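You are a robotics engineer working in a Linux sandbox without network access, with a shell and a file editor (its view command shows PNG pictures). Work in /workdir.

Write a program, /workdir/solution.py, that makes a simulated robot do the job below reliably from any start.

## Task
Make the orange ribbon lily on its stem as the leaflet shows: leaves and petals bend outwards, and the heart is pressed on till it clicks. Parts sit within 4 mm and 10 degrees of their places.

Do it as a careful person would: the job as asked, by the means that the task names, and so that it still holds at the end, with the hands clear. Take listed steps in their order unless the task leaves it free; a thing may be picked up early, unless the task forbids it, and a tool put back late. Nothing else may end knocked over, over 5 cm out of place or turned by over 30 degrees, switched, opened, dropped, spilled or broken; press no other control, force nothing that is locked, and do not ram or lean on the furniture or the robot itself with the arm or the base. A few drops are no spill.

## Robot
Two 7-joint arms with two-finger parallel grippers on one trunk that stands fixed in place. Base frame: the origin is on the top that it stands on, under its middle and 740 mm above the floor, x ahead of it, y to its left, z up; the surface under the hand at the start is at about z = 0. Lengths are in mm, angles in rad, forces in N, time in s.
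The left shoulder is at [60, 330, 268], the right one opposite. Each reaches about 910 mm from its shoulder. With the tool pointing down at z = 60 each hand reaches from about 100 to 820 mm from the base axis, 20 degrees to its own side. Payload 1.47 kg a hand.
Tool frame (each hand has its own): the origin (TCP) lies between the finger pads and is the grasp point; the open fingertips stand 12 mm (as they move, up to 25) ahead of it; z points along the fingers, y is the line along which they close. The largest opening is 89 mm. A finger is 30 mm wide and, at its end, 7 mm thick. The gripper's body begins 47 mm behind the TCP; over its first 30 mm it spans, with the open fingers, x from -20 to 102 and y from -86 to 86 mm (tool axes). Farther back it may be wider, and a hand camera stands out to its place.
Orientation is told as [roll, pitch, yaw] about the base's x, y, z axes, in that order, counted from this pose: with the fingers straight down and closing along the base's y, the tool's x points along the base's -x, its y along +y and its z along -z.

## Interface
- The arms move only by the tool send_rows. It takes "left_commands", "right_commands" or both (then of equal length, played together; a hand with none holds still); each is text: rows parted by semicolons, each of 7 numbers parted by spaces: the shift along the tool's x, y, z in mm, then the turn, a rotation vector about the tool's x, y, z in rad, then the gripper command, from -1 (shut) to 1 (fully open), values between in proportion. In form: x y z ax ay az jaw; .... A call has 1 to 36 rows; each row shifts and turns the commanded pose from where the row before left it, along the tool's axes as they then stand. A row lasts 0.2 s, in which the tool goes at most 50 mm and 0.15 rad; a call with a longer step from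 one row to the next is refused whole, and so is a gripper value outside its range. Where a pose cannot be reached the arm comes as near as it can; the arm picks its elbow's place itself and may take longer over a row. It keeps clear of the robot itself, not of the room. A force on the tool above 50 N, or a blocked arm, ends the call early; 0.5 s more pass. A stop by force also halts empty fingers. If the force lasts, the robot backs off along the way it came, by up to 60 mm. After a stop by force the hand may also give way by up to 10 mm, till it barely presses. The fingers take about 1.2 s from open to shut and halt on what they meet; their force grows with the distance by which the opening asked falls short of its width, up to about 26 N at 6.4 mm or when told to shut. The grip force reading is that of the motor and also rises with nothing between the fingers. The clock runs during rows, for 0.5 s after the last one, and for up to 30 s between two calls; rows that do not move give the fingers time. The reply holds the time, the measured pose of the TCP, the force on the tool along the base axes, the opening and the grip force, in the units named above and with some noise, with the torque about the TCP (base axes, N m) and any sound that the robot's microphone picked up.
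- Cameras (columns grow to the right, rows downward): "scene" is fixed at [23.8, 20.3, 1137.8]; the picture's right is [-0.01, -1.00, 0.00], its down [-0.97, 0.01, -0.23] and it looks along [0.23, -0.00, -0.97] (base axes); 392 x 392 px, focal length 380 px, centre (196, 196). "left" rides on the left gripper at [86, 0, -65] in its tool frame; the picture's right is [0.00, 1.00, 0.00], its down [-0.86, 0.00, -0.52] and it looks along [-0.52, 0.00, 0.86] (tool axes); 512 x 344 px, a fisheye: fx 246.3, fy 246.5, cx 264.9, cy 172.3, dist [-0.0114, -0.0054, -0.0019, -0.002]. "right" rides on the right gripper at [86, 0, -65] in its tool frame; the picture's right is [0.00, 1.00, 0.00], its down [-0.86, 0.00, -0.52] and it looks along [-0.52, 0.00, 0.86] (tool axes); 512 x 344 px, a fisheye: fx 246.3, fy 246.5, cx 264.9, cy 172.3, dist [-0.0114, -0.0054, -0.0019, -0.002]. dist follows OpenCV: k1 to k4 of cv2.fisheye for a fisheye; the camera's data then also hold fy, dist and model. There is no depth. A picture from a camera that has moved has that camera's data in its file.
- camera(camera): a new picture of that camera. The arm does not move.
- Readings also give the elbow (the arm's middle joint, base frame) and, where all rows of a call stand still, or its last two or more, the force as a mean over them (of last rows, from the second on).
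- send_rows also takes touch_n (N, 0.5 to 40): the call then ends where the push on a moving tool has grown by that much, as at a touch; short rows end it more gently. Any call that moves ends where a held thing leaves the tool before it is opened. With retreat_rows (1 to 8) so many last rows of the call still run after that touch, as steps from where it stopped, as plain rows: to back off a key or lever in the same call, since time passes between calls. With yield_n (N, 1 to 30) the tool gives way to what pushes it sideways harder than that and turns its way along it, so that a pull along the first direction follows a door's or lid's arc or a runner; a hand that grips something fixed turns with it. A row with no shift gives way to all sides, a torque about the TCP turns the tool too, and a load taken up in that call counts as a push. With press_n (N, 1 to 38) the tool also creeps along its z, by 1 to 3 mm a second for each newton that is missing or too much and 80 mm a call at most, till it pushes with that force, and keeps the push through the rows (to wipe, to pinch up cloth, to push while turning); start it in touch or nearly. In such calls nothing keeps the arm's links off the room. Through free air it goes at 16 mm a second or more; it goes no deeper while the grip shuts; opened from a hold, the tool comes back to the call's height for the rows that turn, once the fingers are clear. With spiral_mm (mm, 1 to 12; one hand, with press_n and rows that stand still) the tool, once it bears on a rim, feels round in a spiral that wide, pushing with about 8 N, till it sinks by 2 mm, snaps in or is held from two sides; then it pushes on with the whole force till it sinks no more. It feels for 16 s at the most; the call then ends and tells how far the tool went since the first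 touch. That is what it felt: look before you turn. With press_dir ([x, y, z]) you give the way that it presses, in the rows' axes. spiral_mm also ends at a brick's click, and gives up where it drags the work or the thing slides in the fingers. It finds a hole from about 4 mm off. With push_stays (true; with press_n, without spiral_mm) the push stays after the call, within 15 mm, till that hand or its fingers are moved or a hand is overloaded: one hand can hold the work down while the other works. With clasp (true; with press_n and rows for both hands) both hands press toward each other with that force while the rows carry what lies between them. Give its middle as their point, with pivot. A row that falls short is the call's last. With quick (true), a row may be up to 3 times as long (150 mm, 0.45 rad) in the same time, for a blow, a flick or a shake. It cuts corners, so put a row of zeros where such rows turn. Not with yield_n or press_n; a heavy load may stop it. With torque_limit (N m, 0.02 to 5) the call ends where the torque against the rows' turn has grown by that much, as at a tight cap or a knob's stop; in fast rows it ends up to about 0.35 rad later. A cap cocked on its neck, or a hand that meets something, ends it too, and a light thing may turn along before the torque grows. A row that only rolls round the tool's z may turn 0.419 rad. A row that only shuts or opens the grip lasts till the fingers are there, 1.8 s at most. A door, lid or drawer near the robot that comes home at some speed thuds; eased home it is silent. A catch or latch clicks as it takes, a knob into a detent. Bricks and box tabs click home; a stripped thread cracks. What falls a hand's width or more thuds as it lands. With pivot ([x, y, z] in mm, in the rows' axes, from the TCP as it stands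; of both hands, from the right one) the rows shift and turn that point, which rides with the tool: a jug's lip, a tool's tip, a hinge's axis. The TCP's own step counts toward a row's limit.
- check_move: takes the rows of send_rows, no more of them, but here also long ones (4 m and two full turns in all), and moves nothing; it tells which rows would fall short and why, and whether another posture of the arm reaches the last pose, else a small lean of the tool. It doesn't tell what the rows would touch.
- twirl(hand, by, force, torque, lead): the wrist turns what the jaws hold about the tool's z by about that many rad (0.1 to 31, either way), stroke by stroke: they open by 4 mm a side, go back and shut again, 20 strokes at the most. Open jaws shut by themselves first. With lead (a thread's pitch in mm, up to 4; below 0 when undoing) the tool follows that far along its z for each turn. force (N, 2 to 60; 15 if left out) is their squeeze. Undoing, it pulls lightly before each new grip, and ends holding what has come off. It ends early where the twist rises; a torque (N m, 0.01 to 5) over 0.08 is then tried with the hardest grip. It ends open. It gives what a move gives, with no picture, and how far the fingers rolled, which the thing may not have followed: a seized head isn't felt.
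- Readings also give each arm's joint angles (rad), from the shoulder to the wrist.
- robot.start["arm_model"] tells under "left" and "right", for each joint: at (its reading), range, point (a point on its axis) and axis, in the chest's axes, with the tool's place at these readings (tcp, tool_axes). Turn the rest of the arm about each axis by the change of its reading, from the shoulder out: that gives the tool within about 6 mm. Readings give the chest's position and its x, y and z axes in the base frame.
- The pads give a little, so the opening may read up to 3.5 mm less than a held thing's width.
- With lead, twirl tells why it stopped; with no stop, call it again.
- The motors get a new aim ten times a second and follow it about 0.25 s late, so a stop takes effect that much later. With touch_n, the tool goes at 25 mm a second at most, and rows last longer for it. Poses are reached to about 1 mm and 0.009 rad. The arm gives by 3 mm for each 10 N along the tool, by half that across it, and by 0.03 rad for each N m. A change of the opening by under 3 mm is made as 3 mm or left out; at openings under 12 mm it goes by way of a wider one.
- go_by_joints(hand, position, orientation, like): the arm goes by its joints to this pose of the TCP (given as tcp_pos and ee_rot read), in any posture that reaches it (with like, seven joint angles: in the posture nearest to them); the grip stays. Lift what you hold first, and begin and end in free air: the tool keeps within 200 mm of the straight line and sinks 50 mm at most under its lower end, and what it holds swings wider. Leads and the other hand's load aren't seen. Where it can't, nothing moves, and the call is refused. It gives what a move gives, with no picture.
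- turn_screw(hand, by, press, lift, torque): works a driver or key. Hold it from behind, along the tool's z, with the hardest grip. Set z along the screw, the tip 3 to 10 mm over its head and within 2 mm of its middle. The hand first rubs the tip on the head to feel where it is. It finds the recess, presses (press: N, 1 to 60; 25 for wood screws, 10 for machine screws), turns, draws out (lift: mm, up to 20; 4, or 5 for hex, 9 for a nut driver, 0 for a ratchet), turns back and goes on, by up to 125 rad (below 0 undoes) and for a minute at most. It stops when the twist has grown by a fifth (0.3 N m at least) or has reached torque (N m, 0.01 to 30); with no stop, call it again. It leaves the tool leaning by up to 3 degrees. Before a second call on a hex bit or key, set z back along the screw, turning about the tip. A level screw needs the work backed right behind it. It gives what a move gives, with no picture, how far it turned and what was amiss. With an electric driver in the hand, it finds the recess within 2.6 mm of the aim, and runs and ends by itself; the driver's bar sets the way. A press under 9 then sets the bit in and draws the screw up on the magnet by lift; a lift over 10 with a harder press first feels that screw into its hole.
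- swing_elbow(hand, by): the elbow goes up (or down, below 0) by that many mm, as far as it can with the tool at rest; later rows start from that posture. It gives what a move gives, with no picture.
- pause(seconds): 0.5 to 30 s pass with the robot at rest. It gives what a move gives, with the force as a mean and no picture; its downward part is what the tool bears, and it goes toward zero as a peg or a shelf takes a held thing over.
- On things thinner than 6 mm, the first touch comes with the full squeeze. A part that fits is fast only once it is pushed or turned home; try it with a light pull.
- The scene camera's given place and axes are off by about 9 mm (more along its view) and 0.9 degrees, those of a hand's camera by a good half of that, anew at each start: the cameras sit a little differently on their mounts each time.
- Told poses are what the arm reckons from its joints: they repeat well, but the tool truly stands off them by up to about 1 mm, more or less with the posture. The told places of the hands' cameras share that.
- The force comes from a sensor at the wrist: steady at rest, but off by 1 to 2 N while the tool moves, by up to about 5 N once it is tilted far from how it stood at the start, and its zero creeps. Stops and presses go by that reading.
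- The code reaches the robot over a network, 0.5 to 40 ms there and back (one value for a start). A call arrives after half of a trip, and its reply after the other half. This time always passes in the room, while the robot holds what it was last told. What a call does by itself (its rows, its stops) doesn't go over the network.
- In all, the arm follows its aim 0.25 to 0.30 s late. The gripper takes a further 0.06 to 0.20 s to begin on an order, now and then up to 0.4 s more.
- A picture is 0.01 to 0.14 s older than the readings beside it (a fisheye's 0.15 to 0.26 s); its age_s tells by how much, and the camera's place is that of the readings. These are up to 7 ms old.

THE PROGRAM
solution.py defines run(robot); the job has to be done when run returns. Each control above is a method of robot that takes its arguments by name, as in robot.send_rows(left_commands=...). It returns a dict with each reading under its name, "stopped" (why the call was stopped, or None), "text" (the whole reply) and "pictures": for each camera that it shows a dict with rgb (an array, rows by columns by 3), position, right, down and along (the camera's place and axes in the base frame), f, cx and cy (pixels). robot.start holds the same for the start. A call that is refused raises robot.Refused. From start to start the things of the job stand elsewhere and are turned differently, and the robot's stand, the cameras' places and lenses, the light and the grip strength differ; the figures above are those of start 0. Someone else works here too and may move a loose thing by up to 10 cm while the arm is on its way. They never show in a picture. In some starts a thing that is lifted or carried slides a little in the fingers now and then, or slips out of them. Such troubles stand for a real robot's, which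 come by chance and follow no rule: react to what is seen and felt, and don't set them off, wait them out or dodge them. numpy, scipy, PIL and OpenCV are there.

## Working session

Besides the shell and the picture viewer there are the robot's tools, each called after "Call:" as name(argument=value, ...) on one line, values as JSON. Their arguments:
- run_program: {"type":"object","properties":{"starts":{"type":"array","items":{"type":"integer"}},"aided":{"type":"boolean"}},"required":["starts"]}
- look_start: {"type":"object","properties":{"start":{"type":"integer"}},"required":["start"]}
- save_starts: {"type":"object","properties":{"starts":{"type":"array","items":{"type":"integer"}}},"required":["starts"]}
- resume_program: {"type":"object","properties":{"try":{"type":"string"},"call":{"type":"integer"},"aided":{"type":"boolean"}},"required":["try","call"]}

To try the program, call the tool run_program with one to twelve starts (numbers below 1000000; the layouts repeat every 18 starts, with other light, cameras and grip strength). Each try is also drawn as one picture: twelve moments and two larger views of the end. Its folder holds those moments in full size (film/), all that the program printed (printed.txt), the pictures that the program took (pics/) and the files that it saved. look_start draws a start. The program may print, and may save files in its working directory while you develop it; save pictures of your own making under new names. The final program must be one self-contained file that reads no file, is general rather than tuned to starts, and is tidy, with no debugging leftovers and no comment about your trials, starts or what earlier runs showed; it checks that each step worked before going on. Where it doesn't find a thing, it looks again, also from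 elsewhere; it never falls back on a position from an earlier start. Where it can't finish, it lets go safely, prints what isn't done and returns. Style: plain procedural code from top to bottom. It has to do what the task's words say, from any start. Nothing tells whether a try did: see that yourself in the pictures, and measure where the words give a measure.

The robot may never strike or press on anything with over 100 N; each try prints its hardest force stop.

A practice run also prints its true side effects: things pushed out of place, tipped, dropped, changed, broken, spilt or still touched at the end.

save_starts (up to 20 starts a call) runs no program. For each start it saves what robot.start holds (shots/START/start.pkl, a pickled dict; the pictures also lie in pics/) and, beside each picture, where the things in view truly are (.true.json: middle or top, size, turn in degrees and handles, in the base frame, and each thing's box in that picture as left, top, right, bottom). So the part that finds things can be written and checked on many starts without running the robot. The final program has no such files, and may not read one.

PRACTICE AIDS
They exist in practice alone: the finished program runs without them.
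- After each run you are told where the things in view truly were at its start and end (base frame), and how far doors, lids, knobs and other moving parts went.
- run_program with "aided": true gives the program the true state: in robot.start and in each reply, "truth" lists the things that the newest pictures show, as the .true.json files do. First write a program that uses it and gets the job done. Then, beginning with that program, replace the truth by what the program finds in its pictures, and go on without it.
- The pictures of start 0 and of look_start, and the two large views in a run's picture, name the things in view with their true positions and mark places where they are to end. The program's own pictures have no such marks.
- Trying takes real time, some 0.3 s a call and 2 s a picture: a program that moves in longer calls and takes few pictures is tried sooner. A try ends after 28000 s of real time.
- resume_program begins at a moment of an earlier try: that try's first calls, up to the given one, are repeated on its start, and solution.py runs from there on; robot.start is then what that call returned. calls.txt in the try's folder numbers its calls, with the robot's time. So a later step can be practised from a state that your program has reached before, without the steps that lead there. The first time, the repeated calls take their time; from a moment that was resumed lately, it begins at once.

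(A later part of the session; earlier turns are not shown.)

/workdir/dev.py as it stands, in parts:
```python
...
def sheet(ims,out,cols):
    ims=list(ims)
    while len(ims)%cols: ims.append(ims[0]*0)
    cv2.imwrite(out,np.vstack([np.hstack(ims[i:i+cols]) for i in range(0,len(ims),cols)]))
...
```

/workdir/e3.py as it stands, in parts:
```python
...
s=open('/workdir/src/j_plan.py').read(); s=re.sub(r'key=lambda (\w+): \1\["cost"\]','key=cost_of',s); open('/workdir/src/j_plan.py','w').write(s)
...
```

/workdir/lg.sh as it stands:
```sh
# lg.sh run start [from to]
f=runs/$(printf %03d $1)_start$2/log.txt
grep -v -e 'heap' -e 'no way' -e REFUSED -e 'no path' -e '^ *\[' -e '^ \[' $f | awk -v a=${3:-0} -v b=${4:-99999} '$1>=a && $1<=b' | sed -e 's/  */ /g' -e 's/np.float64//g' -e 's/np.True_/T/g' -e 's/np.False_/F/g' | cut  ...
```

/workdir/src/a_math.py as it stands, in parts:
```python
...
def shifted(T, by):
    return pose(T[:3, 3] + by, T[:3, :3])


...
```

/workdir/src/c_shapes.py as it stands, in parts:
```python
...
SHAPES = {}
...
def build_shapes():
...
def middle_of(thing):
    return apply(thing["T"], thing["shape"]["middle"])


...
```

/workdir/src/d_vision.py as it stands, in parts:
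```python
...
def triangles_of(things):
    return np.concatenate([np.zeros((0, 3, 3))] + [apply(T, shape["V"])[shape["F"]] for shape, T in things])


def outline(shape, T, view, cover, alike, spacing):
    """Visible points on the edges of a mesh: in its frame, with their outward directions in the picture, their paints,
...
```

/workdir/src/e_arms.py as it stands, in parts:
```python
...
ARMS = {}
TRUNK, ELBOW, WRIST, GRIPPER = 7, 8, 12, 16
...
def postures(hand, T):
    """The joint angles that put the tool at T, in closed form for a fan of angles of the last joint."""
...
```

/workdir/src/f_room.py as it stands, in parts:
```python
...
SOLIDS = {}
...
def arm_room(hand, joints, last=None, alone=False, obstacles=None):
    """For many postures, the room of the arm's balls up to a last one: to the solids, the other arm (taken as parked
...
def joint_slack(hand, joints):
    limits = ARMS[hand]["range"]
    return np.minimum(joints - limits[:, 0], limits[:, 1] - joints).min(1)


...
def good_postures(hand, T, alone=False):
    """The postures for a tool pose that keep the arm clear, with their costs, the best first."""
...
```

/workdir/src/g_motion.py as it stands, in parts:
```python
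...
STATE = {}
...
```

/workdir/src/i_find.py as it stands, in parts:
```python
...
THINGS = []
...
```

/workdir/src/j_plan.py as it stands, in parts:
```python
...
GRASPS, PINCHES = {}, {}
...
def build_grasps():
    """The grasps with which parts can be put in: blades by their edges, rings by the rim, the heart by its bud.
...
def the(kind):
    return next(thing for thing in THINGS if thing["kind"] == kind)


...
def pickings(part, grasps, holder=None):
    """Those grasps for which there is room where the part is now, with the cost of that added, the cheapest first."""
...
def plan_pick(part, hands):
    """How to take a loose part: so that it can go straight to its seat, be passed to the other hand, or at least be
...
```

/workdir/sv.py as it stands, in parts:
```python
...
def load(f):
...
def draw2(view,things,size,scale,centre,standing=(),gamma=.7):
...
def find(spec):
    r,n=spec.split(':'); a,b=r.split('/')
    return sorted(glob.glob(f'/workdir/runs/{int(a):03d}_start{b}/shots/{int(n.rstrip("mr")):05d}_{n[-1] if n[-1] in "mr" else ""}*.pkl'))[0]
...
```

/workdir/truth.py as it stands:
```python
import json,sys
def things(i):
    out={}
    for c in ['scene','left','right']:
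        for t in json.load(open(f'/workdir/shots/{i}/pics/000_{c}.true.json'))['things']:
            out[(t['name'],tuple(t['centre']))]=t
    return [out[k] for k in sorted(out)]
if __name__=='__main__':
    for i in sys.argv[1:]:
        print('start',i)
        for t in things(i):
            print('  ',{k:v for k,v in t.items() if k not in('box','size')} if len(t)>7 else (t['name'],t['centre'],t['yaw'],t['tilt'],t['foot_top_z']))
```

View /workdir/runs/016_start5/film.png

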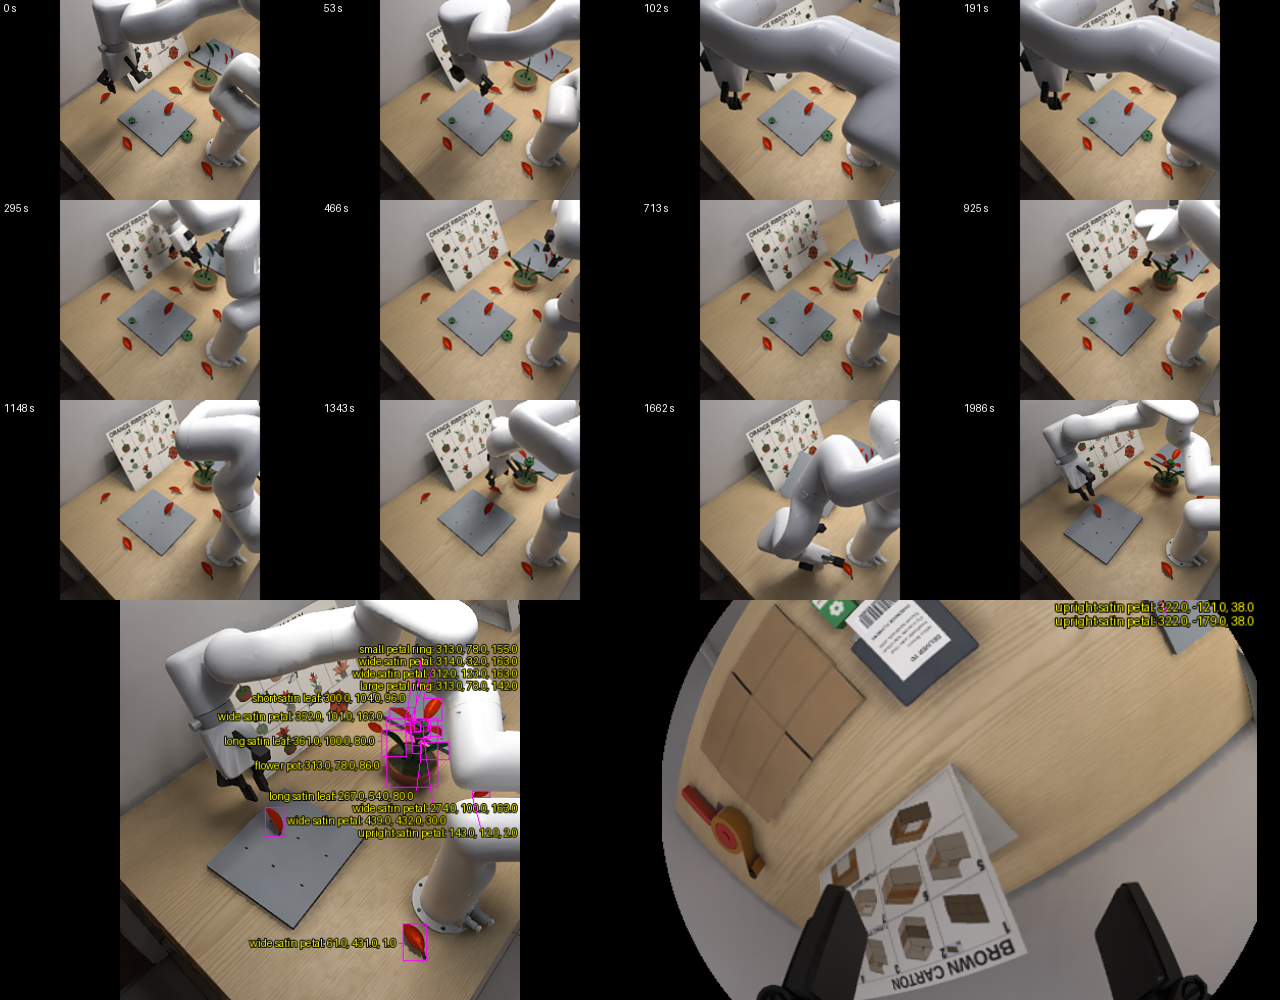

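```bash
cd /workdir; raw(){ awk -v a=$2 -v b=$3 '$1>=a && $1<=b' runs/016_start$1/log.txt | grep -v -e '^ *\[' -e heap | sed -e 's/  */ /g' -e 's/np.float64//g' -e 's/np.True_/T/g' -e 's/np.False_/F/g' | cut -c1-${4:-170}; }; raw 4 188 256 | head -40; echo ...; raw 4 517 700 | grep -v -e 'no path' | head -50
```

```text
 188 554 measure 0.61 0.63 [ 248. 108. 1198. 825.] part [-1.2 -0.09 0.1 ] 3.5 seat [-0.34 0.53 0.53] 0.3
 188 554 sits True [-0.6 -0.88 -0.42] [-1.74 2.54 -1.96]
 188 554 PART long leaf [427.97 -20.81 40.68] slot 0
 206 583 rack 0.82 [-0.68 -0.36 0.74]
 206 584 refit long leaf 0.9 [1.01 1.7 ] [427.12 -20.66 41.18]
 206 584 above 0.59
 206 586 plan ('left', True, (6.1), (24.9), array([-0.07, -0. , -1. ]))
 212 589 still there long leaf 0.92 [85. 87.] [ 0.58 -0.45 -0.05]
 217 591 at grasp [ 0.59 -0.04 -0.25] [-0.24 -0.05 0.15] 30.4 31.0
 218 593 gripped [-0.12 -0.06 0.18] 24.9 24.9 25.1
 219 594 holding left 24.9 3.0
 219 594 no way left put_in [280.51 221.33 217.4 ] [ 0. 0. -1.]
 219 594 holding left 24.9 6.4
 219 594 no way left put_in [280.51 221.33 217.4 ] [ 0. 0. -1.]
 219 594 holding left 24.9 13.0
 219 594 no way left put_in [280.51 221.33 217.4 ] [ 0. 0. -1.]
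 219 594 holding left 24.9 13.0
 219 594 no way left put_in [280.51 221.33 217.4 ] [ 0. 0. -1.]
 219 594 holding left 24.9 18.8
 219 594 no way left put_in [280.51 221.33 217.4 ] [ 0. 0. -1.]
 224 598 laid down [179.41 214.48 21.11]
 226 599 PART long leaf [179.41 214.48 21.11] 6
 239 654 refit long leaf 0.94 [ 2.18 21.77] [180.22 209.82 1.18]
 239 654 above -0.78
 239 678 plan ('left', True, (14.1), (24.9), array([-0.02, 0.79, -0.62]))
 243 682 still there long leaf 0.93 [179. 187.] [ 0.02 0.14 -0.23]
 248 685 at grasp [ 0.3 -1. 0.25] [ 0.02 -0.37 0.11] 30.4 31.0
 249 686 gripped [ 0.11 -0.09 0.44] 24.1 24.9 25.6
 250 687 holding left 24.1 3.6
 250 687 no way left put_in [280.51 221.33 217.4 ] [ 0. 0. -1.]
 250 687 holding left 24.1 7.5
 250 687 no way left put_in [280.51 221.33 217.4 ] [ 0. 0. -1.]
 250 688 holding left 24.1 12.1
 250 688 no way left put_in [280.51 221.33 217.4 ] [ 0. 0. -1.]
 250 688 holding left 24.1 17.4
 250 688 no way left put_in [280.51 221.33 217.4 ] [ 0. 0. -1.]
 250 689 holding left 24.1 15.3
 250 689 no way left put_in [280.51 221.33 217.4 ] [ 0. 0. -1.]
 253 694 laid down [179.94 214.32 21.18]
 255 695 PART long leaf [179.94 214.32 21.18] 12
...
 517 1244 measure 0.47 0.69 [ 0. 109. 0. 993.] part [-0.77 0.07 -0.6 ] 1.1 seat [ 0.12 -0.12 0.37] 0.1
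 517 1244 sits False [ 0.9 0.13 -0.97] [ 0.28 -1.01 0.25]
 532 1264 measure 0.19 0.59 [ 151. 147. 244. 1086. 1010. 1096.] part [-1.76 0.06 -1.81] 3.4 seat [-1.17 0.54 -1.14] 0.1
 532 1264 sits False [-1.28 0.09 1.14] [0.02 0.05 0.12]
 532 1264 PART long leaf [289.99 218.39 82.88] 20
 546 1310 refit long leaf 0.82 [1.63 3.72] [286.09 219.06 80.44]
 546 1310 above 0.0
 546 1310 PART short leaf [505.68 -72.57 4.14] 0
 561 1342 rack 0.83 [0.66 0.75 2.74]
 561 1347 refit short leaf 0.75 [1.91 0.77] [505.58 -72.66 5.67]
 561 1347 above 1.89
 561 1354 plan ('right', False, (9.1), (6.6), array([ 0., 0., -1.]))
 567 1359 still there short leaf 0.83 [137. 160.] [-0.24 0.08 -0.92]
 568 1360 STOPPED send_rows stopped in row 4 (right hand): the force on the tool changed by as much as was asked; the commanded pose now lies on the row's line, as far 
 569 1360 PART short leaf [417.67 -78.5 24.77] slot 0
 585 1390 rack 0.8 [-0.65 -0.01 1.12]
 585 1398 refit short leaf 0.82 [1.56 2.22] [416.93 -78.2 25.77]
 585 1398 above 1.25
 585 1406 plan ('left', True, (5.6), (20.2), array([-0.07, -0. , -1. ]))
 590 1409 still there short leaf 0.89 [64. 67.] [ 0.39 -0.82 0.36]
 595 1412 at grasp [ 0.21 -0.03 0.29] [-0.05 -0.01 0.11] 27.3 27.0
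 596 1413 gripped [-0.03 -0.01 0.42] 20.9 20.2 25.0
 597 1414 holding left 20.9 2.3
 602 1418 still there flower 0.84 [ 861. 1020.] [-0.02 -0.86 -0.19]
 605 1437 REFUSED go_by_joints it found no way there; nothing moved
 606 1438 REFUSED go_by_joints it found no way there; nothing moved
 607 1439 REFUSED go_by_joints it found no way there; nothing moved
 607 1440 REFUSED go_by_joints it found no way there; nothing moved
 607 1440 REFUSED go_by_joints it found no way there; nothing moved
 607 1444 REFUSED go_by_joints it found no way there; nothing moved
 608 1446 REFUSED go_by_joints it found no way there; nothing moved
 609 1447 REFUSED go_by_joints it found no way there; nothing moved
 610 1448 REFUSED go_by_joints it found no way there; nothing moved
 610 1452 REFUSED go_by_joints it found no way there; nothing moved
 610 1456 no way right look_at [276.19 90.95 117. ] [ 0.31 0.95 -0.06]
 622 1490 measure 0.77 0.73 [127. 44. 84. 966. 971. 731.] part [-0.46 0.72 -0.23] 2.0 seat [-0.45 -0.25 -0.81] 0.2
 643 1505 feel 0 0 0 15 0.0 0.1 13.2 0.1 -0.1 0.1|-0.2 0.1 1.0 0.3 -0.1 0.9|-0.2 -0.1 1.0 1.7 0.9 2.5|-0.1 -0.0 0.9 1.3 0.3 3.2
 643 1505 before release [-0.01 0.1 0.89] [-0.12 -1.31 3.18] 20.9
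 644 1506 released [-0.3 -0.45 1.27] 25.5
 647 1508 measure 0.71 0.8 [ 0. 71. 0. 907.] part [0.27 1.21 1.23] 5.1 seat [0.11 0.22 0.49] 0.1
 647 1508 sits True [-0.99 -0.2 0.73] [0.04 5.05 0.21]
 647 1508 PART short leaf [505.58 -72.66 3.78] 1
 661 1530 rack 0.82 [ 0.83 -0.57 0.56]
 661 1540 refit short leaf 0.6 [0.83 4.63] [505.99 -73.24 2.74]
```

```bash
cd /workdir; cat > cpl.py <<'E'
from dev import *
class R: n=0
def cp(run,start,n=None):
    fs=sorted(glob.glob(f'/workdir/runs/{run:03d}_start{start}/cp/0*.pkl')); f=fs[-1] if n is None else [f for f in fs if int(f[-9:-4])<=n][-1]
    st,reply,th,so,ar,n=pickle.load(open(f,'rb'))
    if not SHAPES: build_shapes()
    if not GRASPS: build_grasps()
    STATE.update(st); STATE.update({'reply':reply,'arm costs':{}}); THINGS[:]=[dict(t,shape=SHAPES[t['kind']]) for t in th]; SOLIDS.clear(); SOLIDS.update(so); ARMS.update(ar)
    for t in THINGS:
        if 'seat' in t: t['seat']=dict(t['seat'],base=the(t['seat']['base']['kind']))
    return n
def near(*xy): return min(THINGS,key=lambda t:np.linalg.norm(middle_of(t)[:len(xy)]-xy))
E
cat > t12.py <<'E'
from cpl import *
cp(16,4,188); p=near(428,-20); pl=plan_pick(p,['left']); tool=pl['seat']['T']@pl['tool']
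STATE['reply']['right_joint angles']=STATE['right']['resting']
for T in (tool,shifted(tool,pl['seat']['hover']),shifted(tool,pl['seat']['hover']+60*Z)):
    j,c=good_postures('left',T); print(T[:3,3],T[:3,0],len(j),c[:3]); print(j[:3]); 
    J=postures('left',T); print(len(J),J[::12])
cp(16,5,939+20); p=near(61,432); print(p['T'], len(pickings(p,GRASPS['wide petal'])))
for g in pickings(p,GRASPS['wide petal'])[:300:30]:
    T=p['T']@g['tool']; J=postures('left',T); 
    print(T[:3,2],T[:3,0],round(g['cost'],1),len(J),len(J) and np.array([x.max() for x in (*arm_room('left',J,GRIPPER,True),joint_slack('left',J))]), len(postures('right',T)))
print(ARMS['left']['range'].T)
E
OMP_NUM_THREADS=1 python t12.py
```

```text
[289.99 217.96 128.42] [-0.94  0.34 -0.  ] 0 []
[]
135 [[-2.52  0.65  2.95  2.9  -0.15  0.89 -2.92]
 [-1.43  1.52  2.03  2.79 -1.13  1.68 -2.09]
 [ 2.92  0.81 -2.42  2.87  0.6   1.02  2.78]
 [ 2.    0.51 -1.86  2.48 -2.51 -0.92 -0.65]
 [-1.43  0.17  1.99  2.43  2.92 -0.8   0.38]
 [-0.95  0.85  1.88  2.53  2.23 -1.14  1.2 ]
 [ 1.12 -0.8  -0.71  2.87 -0.58  1.02 -2.57]
 [-0.82 -1.55  1.12  2.79  1.14  1.7   2.3 ]
 [-1.44 -1.31  1.23  2.59 -1.99 -1.52 -1.27]
 [-1.04 -0.36  1.27  2.45 -2.68 -0.85 -0.45]
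 [ 1.9  -0.3  -1.26  2.44  2.75 -0.83  0.58]
 [ 2.29 -1.16 -1.24  2.58  2.06 -1.39  1.41]]
[280.51 221.33 157.4 ] [-0.94  0.34 -0.  ] 101 [1.54 1.55 1.56]
[[ 0.91 -0.83 -0.45  2.86 -0.38  1.08 -2.71]
 [-0.97 -0.51  1.11  2.46 -2.59 -0.99 -0.58]
 [-0.92 -0.46  1.09  2.45 -2.65 -0.97 -0.51]]
137 [[-2.52  0.77  2.98  2.88 -0.13  1.03 -2.92]
 [-1.43  1.51  2.15  2.77 -1.01  1.72 -2.09]
 [ 2.76  1.05 -2.34  2.83  0.7   1.27  2.64]
 [ 2.08  0.62 -2.01  2.48 -2.49 -1.06 -0.72]
 [-1.94  0.19  2.48  2.42  2.99 -0.88  0.31]
 [-1.04  0.81  1.99  2.51  2.34 -1.18  1.13]
 [ 1.01 -0.86 -0.54  2.86 -0.46  1.11 -2.64]
 [-1.12 -1.98  0.95  2.72  1.16  2.19  2.09]
 [-0.02 -0.84  0.48  2.86  0.4   1.09  2.92]
 [-0.97 -0.51  1.11  2.46 -2.59 -0.99 -0.58]
 [ 1.5  -0.26 -0.89  2.43  2.88 -0.9   0.45]
 [ 2.18 -0.97 -1.15  2.54  2.24 -1.29  1.27]]
[280.51 221.33 217.4 ] [-0.94  0.34 -0.  ] 97 [0.75 0.9  1.  ]
[[ 0.94 -0.89 -0.39  2.72 -0.32  1.29 -2.71]
 [ 1.04 -0.93 -0.47  2.72 -0.39  1.32 -2.64]
 [ 1.75 -0.51 -0.94  2.35  2.69 -1.15  0.72]]
143 [[-2.51  0.83  3.    2.73 -0.11  1.24 -2.92]
 [-1.38  1.45  2.32  2.64 -0.84  1.79 -2.09]
 [ 2.09  1.66 -2.32  2.61  0.93  2.01  2.16]
 [ 1.79  1.13 -2.14  2.45 -2.28 -1.55 -1.13]
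 [ 2.54  0.39 -2.32  2.33 -2.83 -1.1  -0.31]
 [-1.33  0.56  2.18  2.36  2.64 -1.18  0.79]
 [ 0.73 -0.85 -0.23  2.73 -0.18  1.25 -2.85]
 [ 1.85 -1.54 -0.83  2.63 -0.89  1.88 -2.02]
 [-0.87 -1.48  0.83  2.64  0.86  1.82  2.3 ]
 [-1.36 -1.13  1.    2.45 -2.28 -1.55 -1.13]
 [-0.6  -0.39  0.82  2.33 -2.83 -1.1  -0.31]
 [ 1.75 -0.51 -0.94  2.35  2.69 -1.15  0.72]]
[[  0.67   0.39   0.64  27.49]
 [ -0.28   0.92  -0.27 447.31]
 [ -0.69  -0.     0.72   1.13]
 [  0.     0.     0.     1.  ]] 56
[ 0.26 -0.11 -0.96] [-0.88  0.37 -0.28] 1.8 90 [105.55 -23.39   0.28] 0
[ 0.6  -0.25 -0.76] [ 0.7  -0.29  0.65] 5.1 143 [ 79.41 -19.53   0.52] 0
[[-3.05 -2.02 -3.05 -0.05 -3.05 -1.66 -3.05]
 [ 3.05  2.06  3.05  3.16  3.05  3.11  3.05]]
```

```bash
cd /workdir; export OMP_NUM_THREADS=1; python sv.py 50 400 16/4:532m 16/6:658m 16/12:1851m 16/1:1847r
```

```text
(no output)
```

View /workdir/v/a.png

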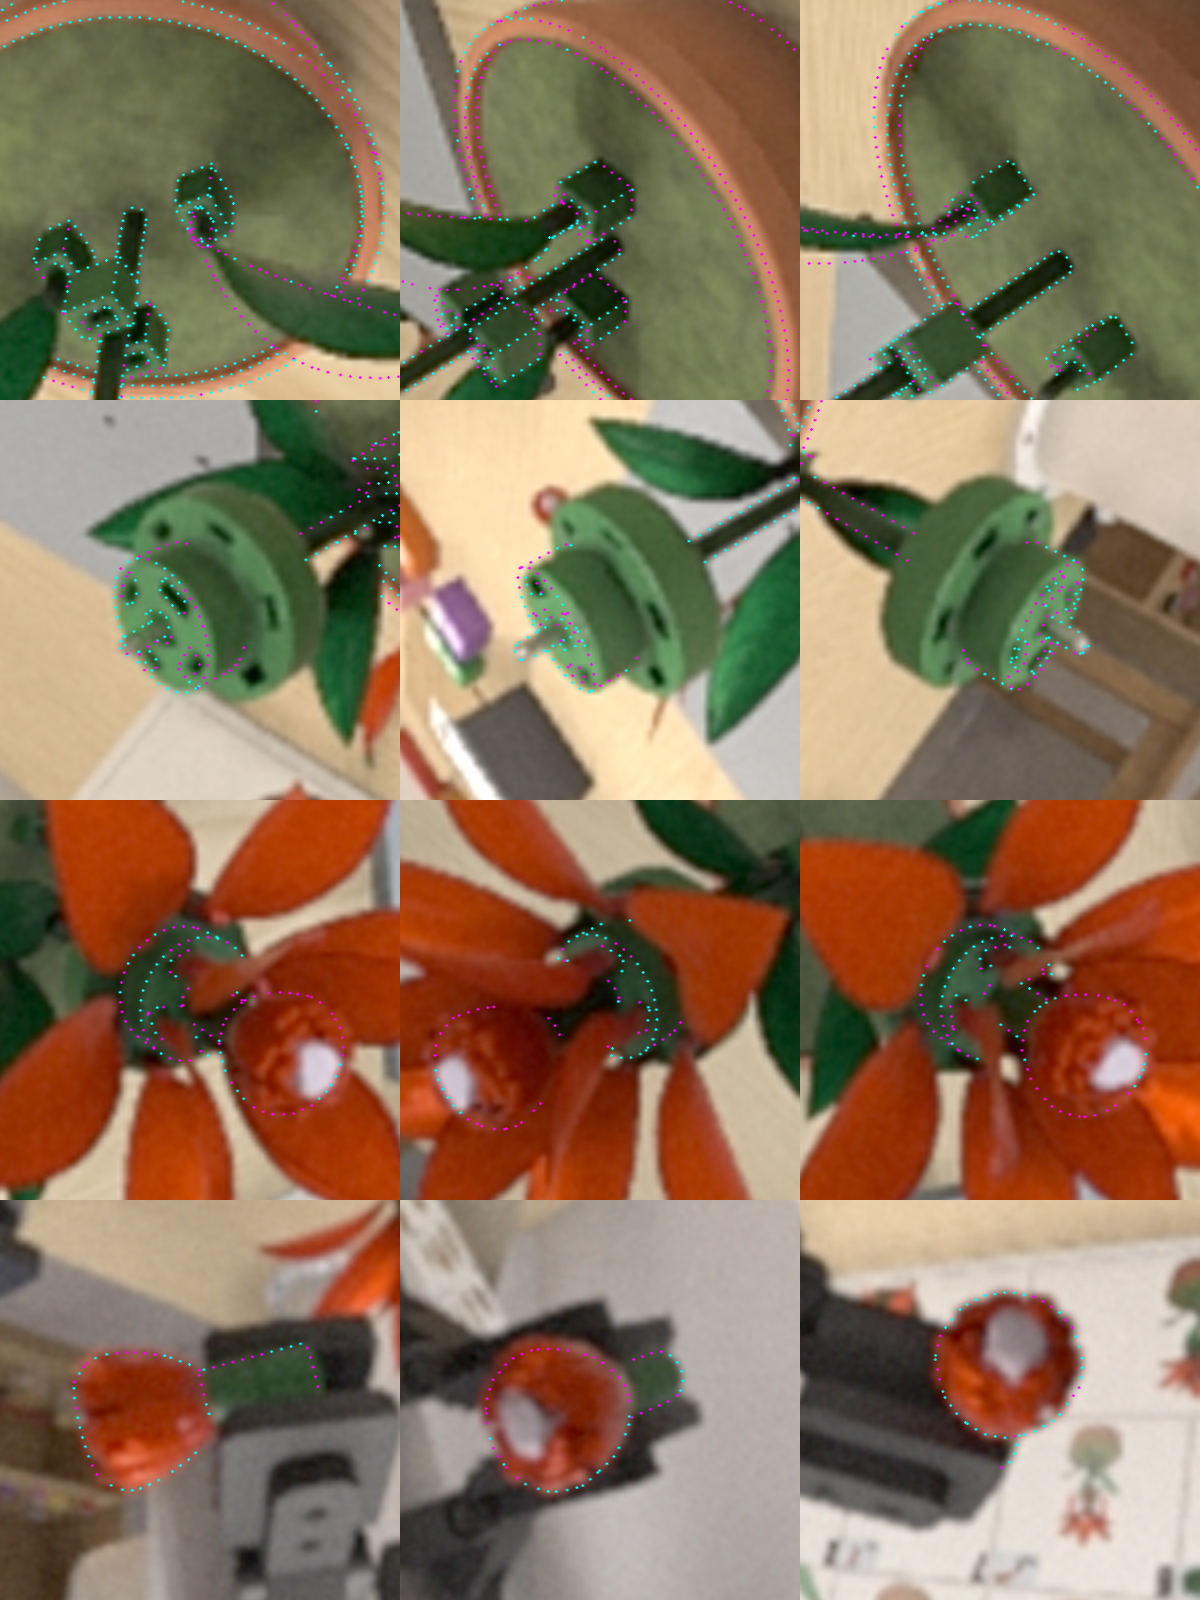

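```bash
cd /workdir; cat > t13.py <<'E'
from sv import *
views,things,standing,centre=load(find('16/6:658m'))
for t in things+standing: print(t['kind'],t['T'][:3,3],t['T'][:3,2],t.get('home'))
E
python t13.py; cat shp3.py; grep heap runs/016_start6/log.txt | sed -e 's/  */ /g' -e 's/np.float64//g' | cut -c1-150 | grep -e "ring"; sh lg.sh 16 6 440 660 | cut -c1-200
```

```text
small ring [ 334.69 -130.3   147.29] [-0.02 -0.05  1.  ] False
pot [ 334.91 -131.17   -1.3 ] [0. 0. 1.] True
upright petal [ 188.61 -229.28    2.88] [-0.21 -0.95  0.25] False
wide petal [271.18  41.69   1.13] [ 0.56 -0.41  0.72] False
upright petal [ 508.08 -172.76    2.9 ] [-0.97 -0.01  0.25] False
upright petal [ 309.28 -320.62    4.01] [0.06 0.   1.  ] False
large ring [ 334.19 -131.23  135.54] [-0.  0.  1.] True
short leaf [ 327.71 -133.07   76.35] [-0.08 -0.03  1.  ] True
long leaf [ 340.48 -149.78   43.41] [ 0.02 -0.06  1.  ] True
long leaf [ 326.95 -112.54   43.43] [-0.03  0.05  1.  ] True
short leaf [ 340.1  -128.81   75.95] [0.06 0.05 1.  ] True
from shp2 import *
def p_heart(): return dict(rt=4.9,z0=20.0,r0=5.6,r1=8.6,r2=10.7,r3=11.9,r4=11.4,z4=38.,r5=9.3,z5=40.)
def heart(p,kind): return [lathe([(p['rt'],0),(p['rt'],p['z0']+.6)],GREEN,16), lathe([(p['r0'],p['z0']),(p['r1'],24),(p['r2'],29.5),(p['r3'],35),(p['r4'],p['z4']),(p['r5'],p['z5'])],RED,16)]
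C=[]
for f in sorted(glob.glob('runs/01[4-9]_start*/shots/*.pkl')):
    th=pickle.load(open(f,'rb'))[1]
    if th[0]['kind']!='heart': continue
    views,things,standing,_=load(f); standing+=things[1:]
    for v in views: v['slack']=max(v['slack'],.6)
    s=fit([things[0]],views,(5,3,3,2,2,1.5),[FREE],standing); print(f,round(support(s),2),s[0].ravel(),things[0]['T'][:3,3],np.degrees(np.arcsin(things[0]['T'][2,2])).round(1))
    C.append((things[0],views,standing,f))
p=solve('heart',heart,p_heart(),C,(4,4,4,3,3,3,3,3,2.5,2.5,2,2))
print([ (t['T'][2,3].round(1),np.degrees(np.arcsin(t['T'][2,2])).round(1)) for t,*_ in C])
 77 251 heap 2 1993 1.0 [ 99.05 -827.14 18.47] ('large ring', (0.45), 74, array([ 115.15, -825.43, 19.49]))
 77 269 heap 2 764 1.0 [153.73 26.68 10.24] ('small ring', (0.87), 546, array([152.29, 26. , 5.35]))
 77 283 heap 2 2236 1.0 [211.57 182.08 16.42] ('large ring', (0.83), 740, array([212.06, 181.95, 14.43]))
 670 1164 heap 2 35 1.0 [ 457.89 -101.74 142.2 ] ('small ring', (0.24), -28, array([ 457.22, -100.33, 147.79]))
 670 1166 heap 2 25 1.0 [ 452.88 -111. 155.52] ('small ring', (0.39), 20, array([ 451.84, -110.57, 152.27]))
 670 1168 heap 2 11 1.0 [ 463.91 -121.91 241.64] ('small ring', (0.24), -16, array([ 495.02, -133.78, 244.07]))
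 670 1170 heap 2 3 1.0 [ 462. -103. 230.] ('small ring', (0.21), -32, array([ 481.41, -118.87, 241.55]))
 670 1175 heap 2 17 0.67 [ 328.68 -139.32 163.91] ('small ring', (0.54), 204, array([ 335.4 , -131.07, 154.81]))
 670 1177 heap 2 2 1.0 [363. -40.5 234. ] ('small ring', (0.11), -96, array([355.32, -48.58, 231.84]))
 670 1179 heap 2 2 1.0 [ 451.5 -118.5 175.5] ('small ring', (0.34), 5, array([ 447.23, -107.7 , 156.45]))
 670 1181 heap 2 2 1.0 [462. -97.5 162. ] ('small ring', (0.36), 12, array([ 465.13, -100.44, 147.57]))
 670 1186 heap 2 8 0.33 [ 318. -122.93 154.7 ] ('small ring', (0.37), 18, array([ 329.4 , -127.85, 148.9 ]))
 748 1318 heap 2 1549 1.0 [ 256.05 -790.55 155.19] ('small ring', (0.68), 81, array([ 253.14, -802.62, 137.15]))
 762 1355 heap 2 1072 1.0 [ 131.2 -851.02 35.48] ('small ring', (0.51), 95, array([ 130.35, -855.34, 15.86]))
 762 1357 heap 2 66 1.0 [ 194.75 -857.75 62.5 ] ('small ring', (0.21), -49, array([ 203.22, -856.45, 63.55]))
 762 1359 heap 2 8 1.0 [ 232.88 -895.88 184.12] ('small ring', (0.3), -19, array([ 220.04, -894.2 , 170.17]))
 762 1362 heap 2 125 1.0 [ 129.14 -845.7 84.33] ('small ring', (0.33), 2, array([ 130.15, -845.69, 59.72]))
 762 1363 heap 2 2 1.0 [ 133.5 -760.5 228. ] ('small ring', (0.42), 15, array([ 118.64, -740.76, 254.52]))
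 762 1367 heap 2 116 0.17 [ 183.47 -874.5 108.75] ('small ring', (0.19), -71, array([ 179.12, -870.94, 102.68]))
 762 1370 heap 2 70 0.17 [ 155.4 -860.87 63.04] ('small ring', (0.29), -20, array([ 129.98, -846.58, 49.33]))
 762 1372 heap 2 28 0.17 [ 173.46 -780.96 112.82] ('small ring', (0.31), -21, array([ 170. , -774.42, 116.08]))
 844 1488 heap 2 383 1.0 [ 116.62 -843.14 37.29] ('small ring', (0.44), 42, array([ 104.36, -824.81, 20.04]))
 844 1490 heap 2 1346 1.0 [ 138.65 -790.52 95.99] ('small ring', (0.39), 22, array([ 128.93, -789.64, 73.44]))
 844 1491 heap 2 564 1.0 [ 203.54 -751.17 176.39] ('small ring', (0.41), 26, array([ 203.13, -730.27, 189.19]))
 844 1493 heap 2 152 1.0 [ 402.59 -835.14 179.35] ('small ring', (0.41), 18, array([ 405.64, -853.14, 170.28]))
 844 1496 heap 2 262 1.0 [ 411.69 -826.26 104.62] ('small ring', (0.56), 72, array([ 414.94, -822.56, 109.89]))
 844 1499 heap 2 66 1.0 [ 252.32 -350.03 14.31] ('small ring', (0.0), 0, array([ 251.09, -350.34, -1.6 ]))
 844 1500 heap 2 64 1.0 [ 401.8 -786.1 161. ] ('small ring', (0.52), 36, array([ 401. , -781.71, 158.19]))
 844 1503 heap 2 19 1.0 [ 296.82 -843.18 12.35] ('small ring', (0.51), 45, array([ 290.68, -862.26, 29.73]))
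 844 1506 heap 2 141 1.0 [ 178.16 -765.69 134.18] ('small ring', (0.46), 44, array([ 178. , -764.66, 142.88]))
 844 1510 heap 2 230 0.5 [ 611.2 -226.96 217.85] ('small ring', (0.65), 142, array([ 634.79, -231.19, 201.72]))
 857 1544 heap 2 73 0.17 [ 701.42 -325.77 190.36] ('small ring', (0.23), -21, array([ 722.12, -352.39, 175.46]))
 857 1546 heap 2 14 0.17 [ 633.64 -317.57 103.71] ('small ring', (0.27), -20, array([ 635.96, -329.07, 96.95]))
 857 1547 heap 2 8 0.17 [ 606.38 -193.88 200.25] ('small ring', (0.2), -86, array([ 596.4 , -194.95, 218.1 ]))
 857 1548 heap 2 9 0.17 [ 631.33 -322.67 85. ] ('small ring', (0.32), -2, array([ 634.27, -325.38, 92.77]))
 857 1549 heap 2 3 0.17 [ 621. -218. 224.] ('small ring', (0.25), -45, array([ 639.61, -229.92, 202.21]))
 857 1549 heap 2 3 0.17 [ 628. -108. 276.] ('small ring', (0.02), -29, array([638.26, -85.95, 297.28]))
 857 1550 heap 2 3 0.17 [ 634. -134. 266.] ('small ring', (0.17), -74, array([ 648.54, -147.46, 260.16]))
 857 1551 heap 2 3 0.17 [ 637. -143. 275.] ('small ring', (0.19), -59, array([ 604.29, -150.39, 281.99]))
 857 1551 heap 2 3 0.17 [ 648. -109. 270.] ('small ring', (0.13), -24, array([653.84, -87.93, 289.44]))
 857 1553 heap 2 2 0.17 [ 513. -217.5 145.5] ('small ring', (0.21), -54, array([ 508.19, -231.16, 145.4 ]))
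 857 1553 heap 2 2 0.17 [ 519. -190.5 178.5] ('small ring', (0.14), -52, array([ 505.27, -211.82, 161.41]))
 936 1653 heap 2 583 1.0 [ 109.6 -838.19 13.25] ('small ring', (0.37), 16, array([ 103.53, -824.9 , 20.72]))
 936 1654 heap 2 359 1.0 [ 192.58 -792.09 157.67] ('small ring', (0.56), 44, array([ 186.02, -787.38, 168.45]))
 936 1655 heap 2 77 1.0 [ 129.51 -845.92 50.18] ('small ring', (0.48), 50, array([ 120.96, -810.76, 38.07]))
 936 1658 heap 2 52 1.0 [ 252.22 -349.62 14.13] ('small ring', (0.33), 2, array([ 249.89, -353.46, 1.5 ]))
 936 1660 heap 2 26 1.0 [ 222.35 -807.58 141.81] ('small ring', (0.56), 48, array([ 237.77, -807.54, 150.49]))
 936 1662 heap 2 131 1.0 [596.25 64.97 211.86] ('small ring', (0.52), 54, array([613.37, 64.65, 199.16]))
 936 1663 heap 2 19 1.0 [111.47 90. 223.42] ('small ring', (0.38), 16, array([104.24, 89.77, 219.02]))
 936 1666 heap 2 167 1.0 [ 219.52 -849. 74.79] ('small ring', (0.44), 44, array([ 232.49, -848.94, 73.93]))
 936 1667 heap 2 84 1.0 [ 261.37 -849. 76.5 ] ('small ring', (0.48), 53, array([ 251.92, -847.55, 77.78]))
 936 1669 heap 2 88 1.0 [ 313.7 -751.74 198.99] ('small ring', (0.35), 8, array([ 300.74, -756.49, 194.21]))
 936 1671 heap 2 104 1.0 [100.11 -66.56 214.47] ('small ring', (0.14), -42, array([ 72.94, -70.88, 218.81]))
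 1017 1779 heap 2 590 1.0 [ 100.93 -838.08 17.87] ('small ring', (0.49), 44, array([ 92.85, -837.37, 3.29]))
 1017 1781 heap 2 832 1.0 [ 158.76 -797.33 105.84] ('small ring', (0.5), 74, array([ 144.77, -807.59, 77.77]))
 1017 1782 heap 2 269 1.0 [ 407.76 -844.07 160.16] ('small ring', (0.29), -10, array([ 407.46, -848.01, 156.49]))
 1017 1785 heap 2 77 1.0 [ 130.71 -845.38 51. ] ('small ring', (0.48), 60, array([ 116.32, -825.29, 35.61]))
 1017 1786 heap 2 54 1.0 [ 252.26 -350.01 14.3 ] ('small ring', (0.78), 32, array([ 252.16, -349. , -0.38]))
 1031 1827 heap 2 43 1.0 [ 252.45 -350.85 13.5 ] ('small ring', (0.23), -2, array([ 249.97, -352.45, -0.15]))
 1031 1831 heap 2 4 1.0 [ 309. -265. 14.] ('small ring', (0.12), -88, array([ 310.58, -270.55, 18.26]))
 1031 1832 heap 2 5 1.0 [ 309. -436.5 15. ] ('small ring', (0.18), -35, array([ 342.32, -441.32, 35.22]))
 1031 1833 heap 2 2 1.0 [ 189.18 -246.18 3.18] ('small ring', (0.84), 35, array([ 165.49, -260.8 , -1.64]))
 441 881 measure 0.76 0.79 [ 116. 100. 81. 929. 1185. 867.] part [-1.68 -0.35 0.01] 0.2 seat [-0.52 0.3 -0.9 ] 0.1
 462 892 feel 0 0 0 14 0.0 0.0 12.2 -0.0 0.0 0.3|-0.1 -0.3 0.6 0.4 0.3 2.5
 462 892 before release [-0.01 0.33 0.63] [-0.24 -0.41 2.54] 21.1
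 463 893 released [-0.19 -0.24 0.64] 25.3
 466 896 measure 0.83 0.79 [ 67. 78. 1181. 896.] part [1.05 0.38 1.45] 4.9 seat [ 0.39 -0.11 0.5 ] 0.1
 466 896 sits True [-0.79 -0.22 0.95] [-0.1 4.9 0.09]
 466 896 PART large ring [212.06 181.95 14.31] 0
 479 922 rack 0.91 [-2.22 0.04 -0.34]
 479 927 refit large ring 0.77 [0.65 0.73] [211.89 181.77 14.9 ]
 479 927 above 0.35
 479 934 plan ('left', True, (5.0), (46.0), array([-0.08, 0.38, -0.92]))
 484 939 still there large ring 0.64 [217. 333.] [-0.53 0.35 -0.68]
 489 941 at grasp [-0.26 -1.12 -0.5 ] [ 0.16 -0.1 0.06] 52.8 53.0
 490 942 gripped [0.12 0.01 0.12] 45.5 46.0 27.4
 491 945 holding left 45.5 3.4
 496 950 still there flower 0.83 [601. 723.] [-0.23 0.94 0.23]
 505 965 measure 0.82 0.74 [158. 189. 393. 923. 950. 776.] part [-0.48 0.72 0.75] 0.8 seat [-0.03 0.24 0.27] 0.5
 555 997 feel 0 0 0 43 -0.3 -0.4 38.0 0.0 0.1 0.2|-0.3 -0.3 3.5 0.0 1.5 0.4|-0.6 0.2 1.9 0.4 -0.8 0.2|-0.3 0.1 -0.6 0.1 -0.3 1.6|-0.3 0.1 -0.6 -0.1 -1.2 4.3
 555 997 before release [ 0.24 0.17 -0.56] [-0.83 0.82 4.27] 45.5
 556 998 released [ 0.2 -0.04 0.29] 49.9
 559 1000 measure 0.82 0.81 [230. 318. 856. 846.] part [ 0.16 -0.49 -0.49] 0.6 seat [-0.3 -0.28 -0.64] 0.0
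 559 1000 sits True [-0.13 0.49 0.15] [ 0.18 0.04 -0.57]
 559 1000 PART small ring [152.29 26. 6.57] 0
 574 1033 refit small ring 0.86 [1.54 1.12] [152.37 25.66 5.07]
 574 1033 above -1.5
 574 1040 plan ('right', True, (4.1), (29.0), array([-0., 0., -1.]))
 580 1044 still there small ring 0.88 [240. 268.] [ 0.62 -0.48 0.4 ]
 585 1046 at grasp [ 0.38 0.46 -0.03] [-0.12 -0.29 -0.13] 36.3 37.0
 586 1047 gripped [-0.1 -0.28 0.06] 28.4 29.0 27.7
 587 1049 holding right 28.4 2.2
 591 1052 still there flower 0.89 [ 948. 1057.] [ 0.67 -0.74 1.75]
 602 1069 measure 0.63 0.74 [134. 30. 296. 742. 785. 585.] part [-1.14 -0.29 -0.27] 0.6 seat [-0.31 -0.84 0.79] 0.1
 641 1096 feel 0 0 0 28 0.2 0.1 25.1 0.1 0.1 -0.1|0.3 0.1 0.1 -0.7 0.4 1.5|0.3 0.1 0.1 -1.1 0.7 2.8
 641 1096 before release [0.03 0.32 0.14] [-1.05 -0.72 2.82] 28.4
 642 1097 released [-0.26 -0.01 0.63] 32.8
 645 1099 measure 0.55 0.76 [ 0. 261. 0. 514.] part [ 0.39 -0.08 0.64] 1.1 seat [-0.56 0.19 0.56] 0.0
 645 1099 sits False [ 0.16 -0.97 0.08] [-0.22 0.49 0.95]
 658 1115 measure 0.43 0.7 [150. 126. 136. 750. 853. 824.] part [ 0.95 0.71 -1.1 ] 3.3 seat [ 1.21 -0.04 -1.19] 0.0
 658 1115 sits False [-0.47 1.12 1.19] [0. 0.02 0.01]
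 658 1115 PART small ring [ 333.74 -131. 154.89] 1
```

```bash
cd /workdir; cat > t13.py <<'E'
from sv import *
views,things,standing,centre=load(find('16/6:658m'))
r=things[0]; v=views[1]
print(v['camera'][:3,3]-r['T'][:3,3])
for name,cov in [('none',np.zeros((0,3,3))),('view',v['cover']),('pot',triangles_of([(things[1]['shape'],things[1]['T'])]))]+[(s['kind'],triangles_of([(s['shape'],s['T'])])) for s in standing]:
    print(name,len(outline(r['shape'],r['T'],v,cov,[],2.5)[0]),end='; ')
L=[s for s in standing if s['kind']=='large ring'][0]
sheet([cv2.resize(draw2(v,[r,L],40,5,centre,[]),(400,400)) for v in views],'v/a.png',3)
E
python t13.py
```

```text
[ 50.82 183.08  75.26]
none 95; view 95; pot 88; upright petal 95; wide petal 95; upright petal 95; upright petal 95; large ring 82; short leaf 95; long leaf 95; long leaf 95; short leaf 95; 
```

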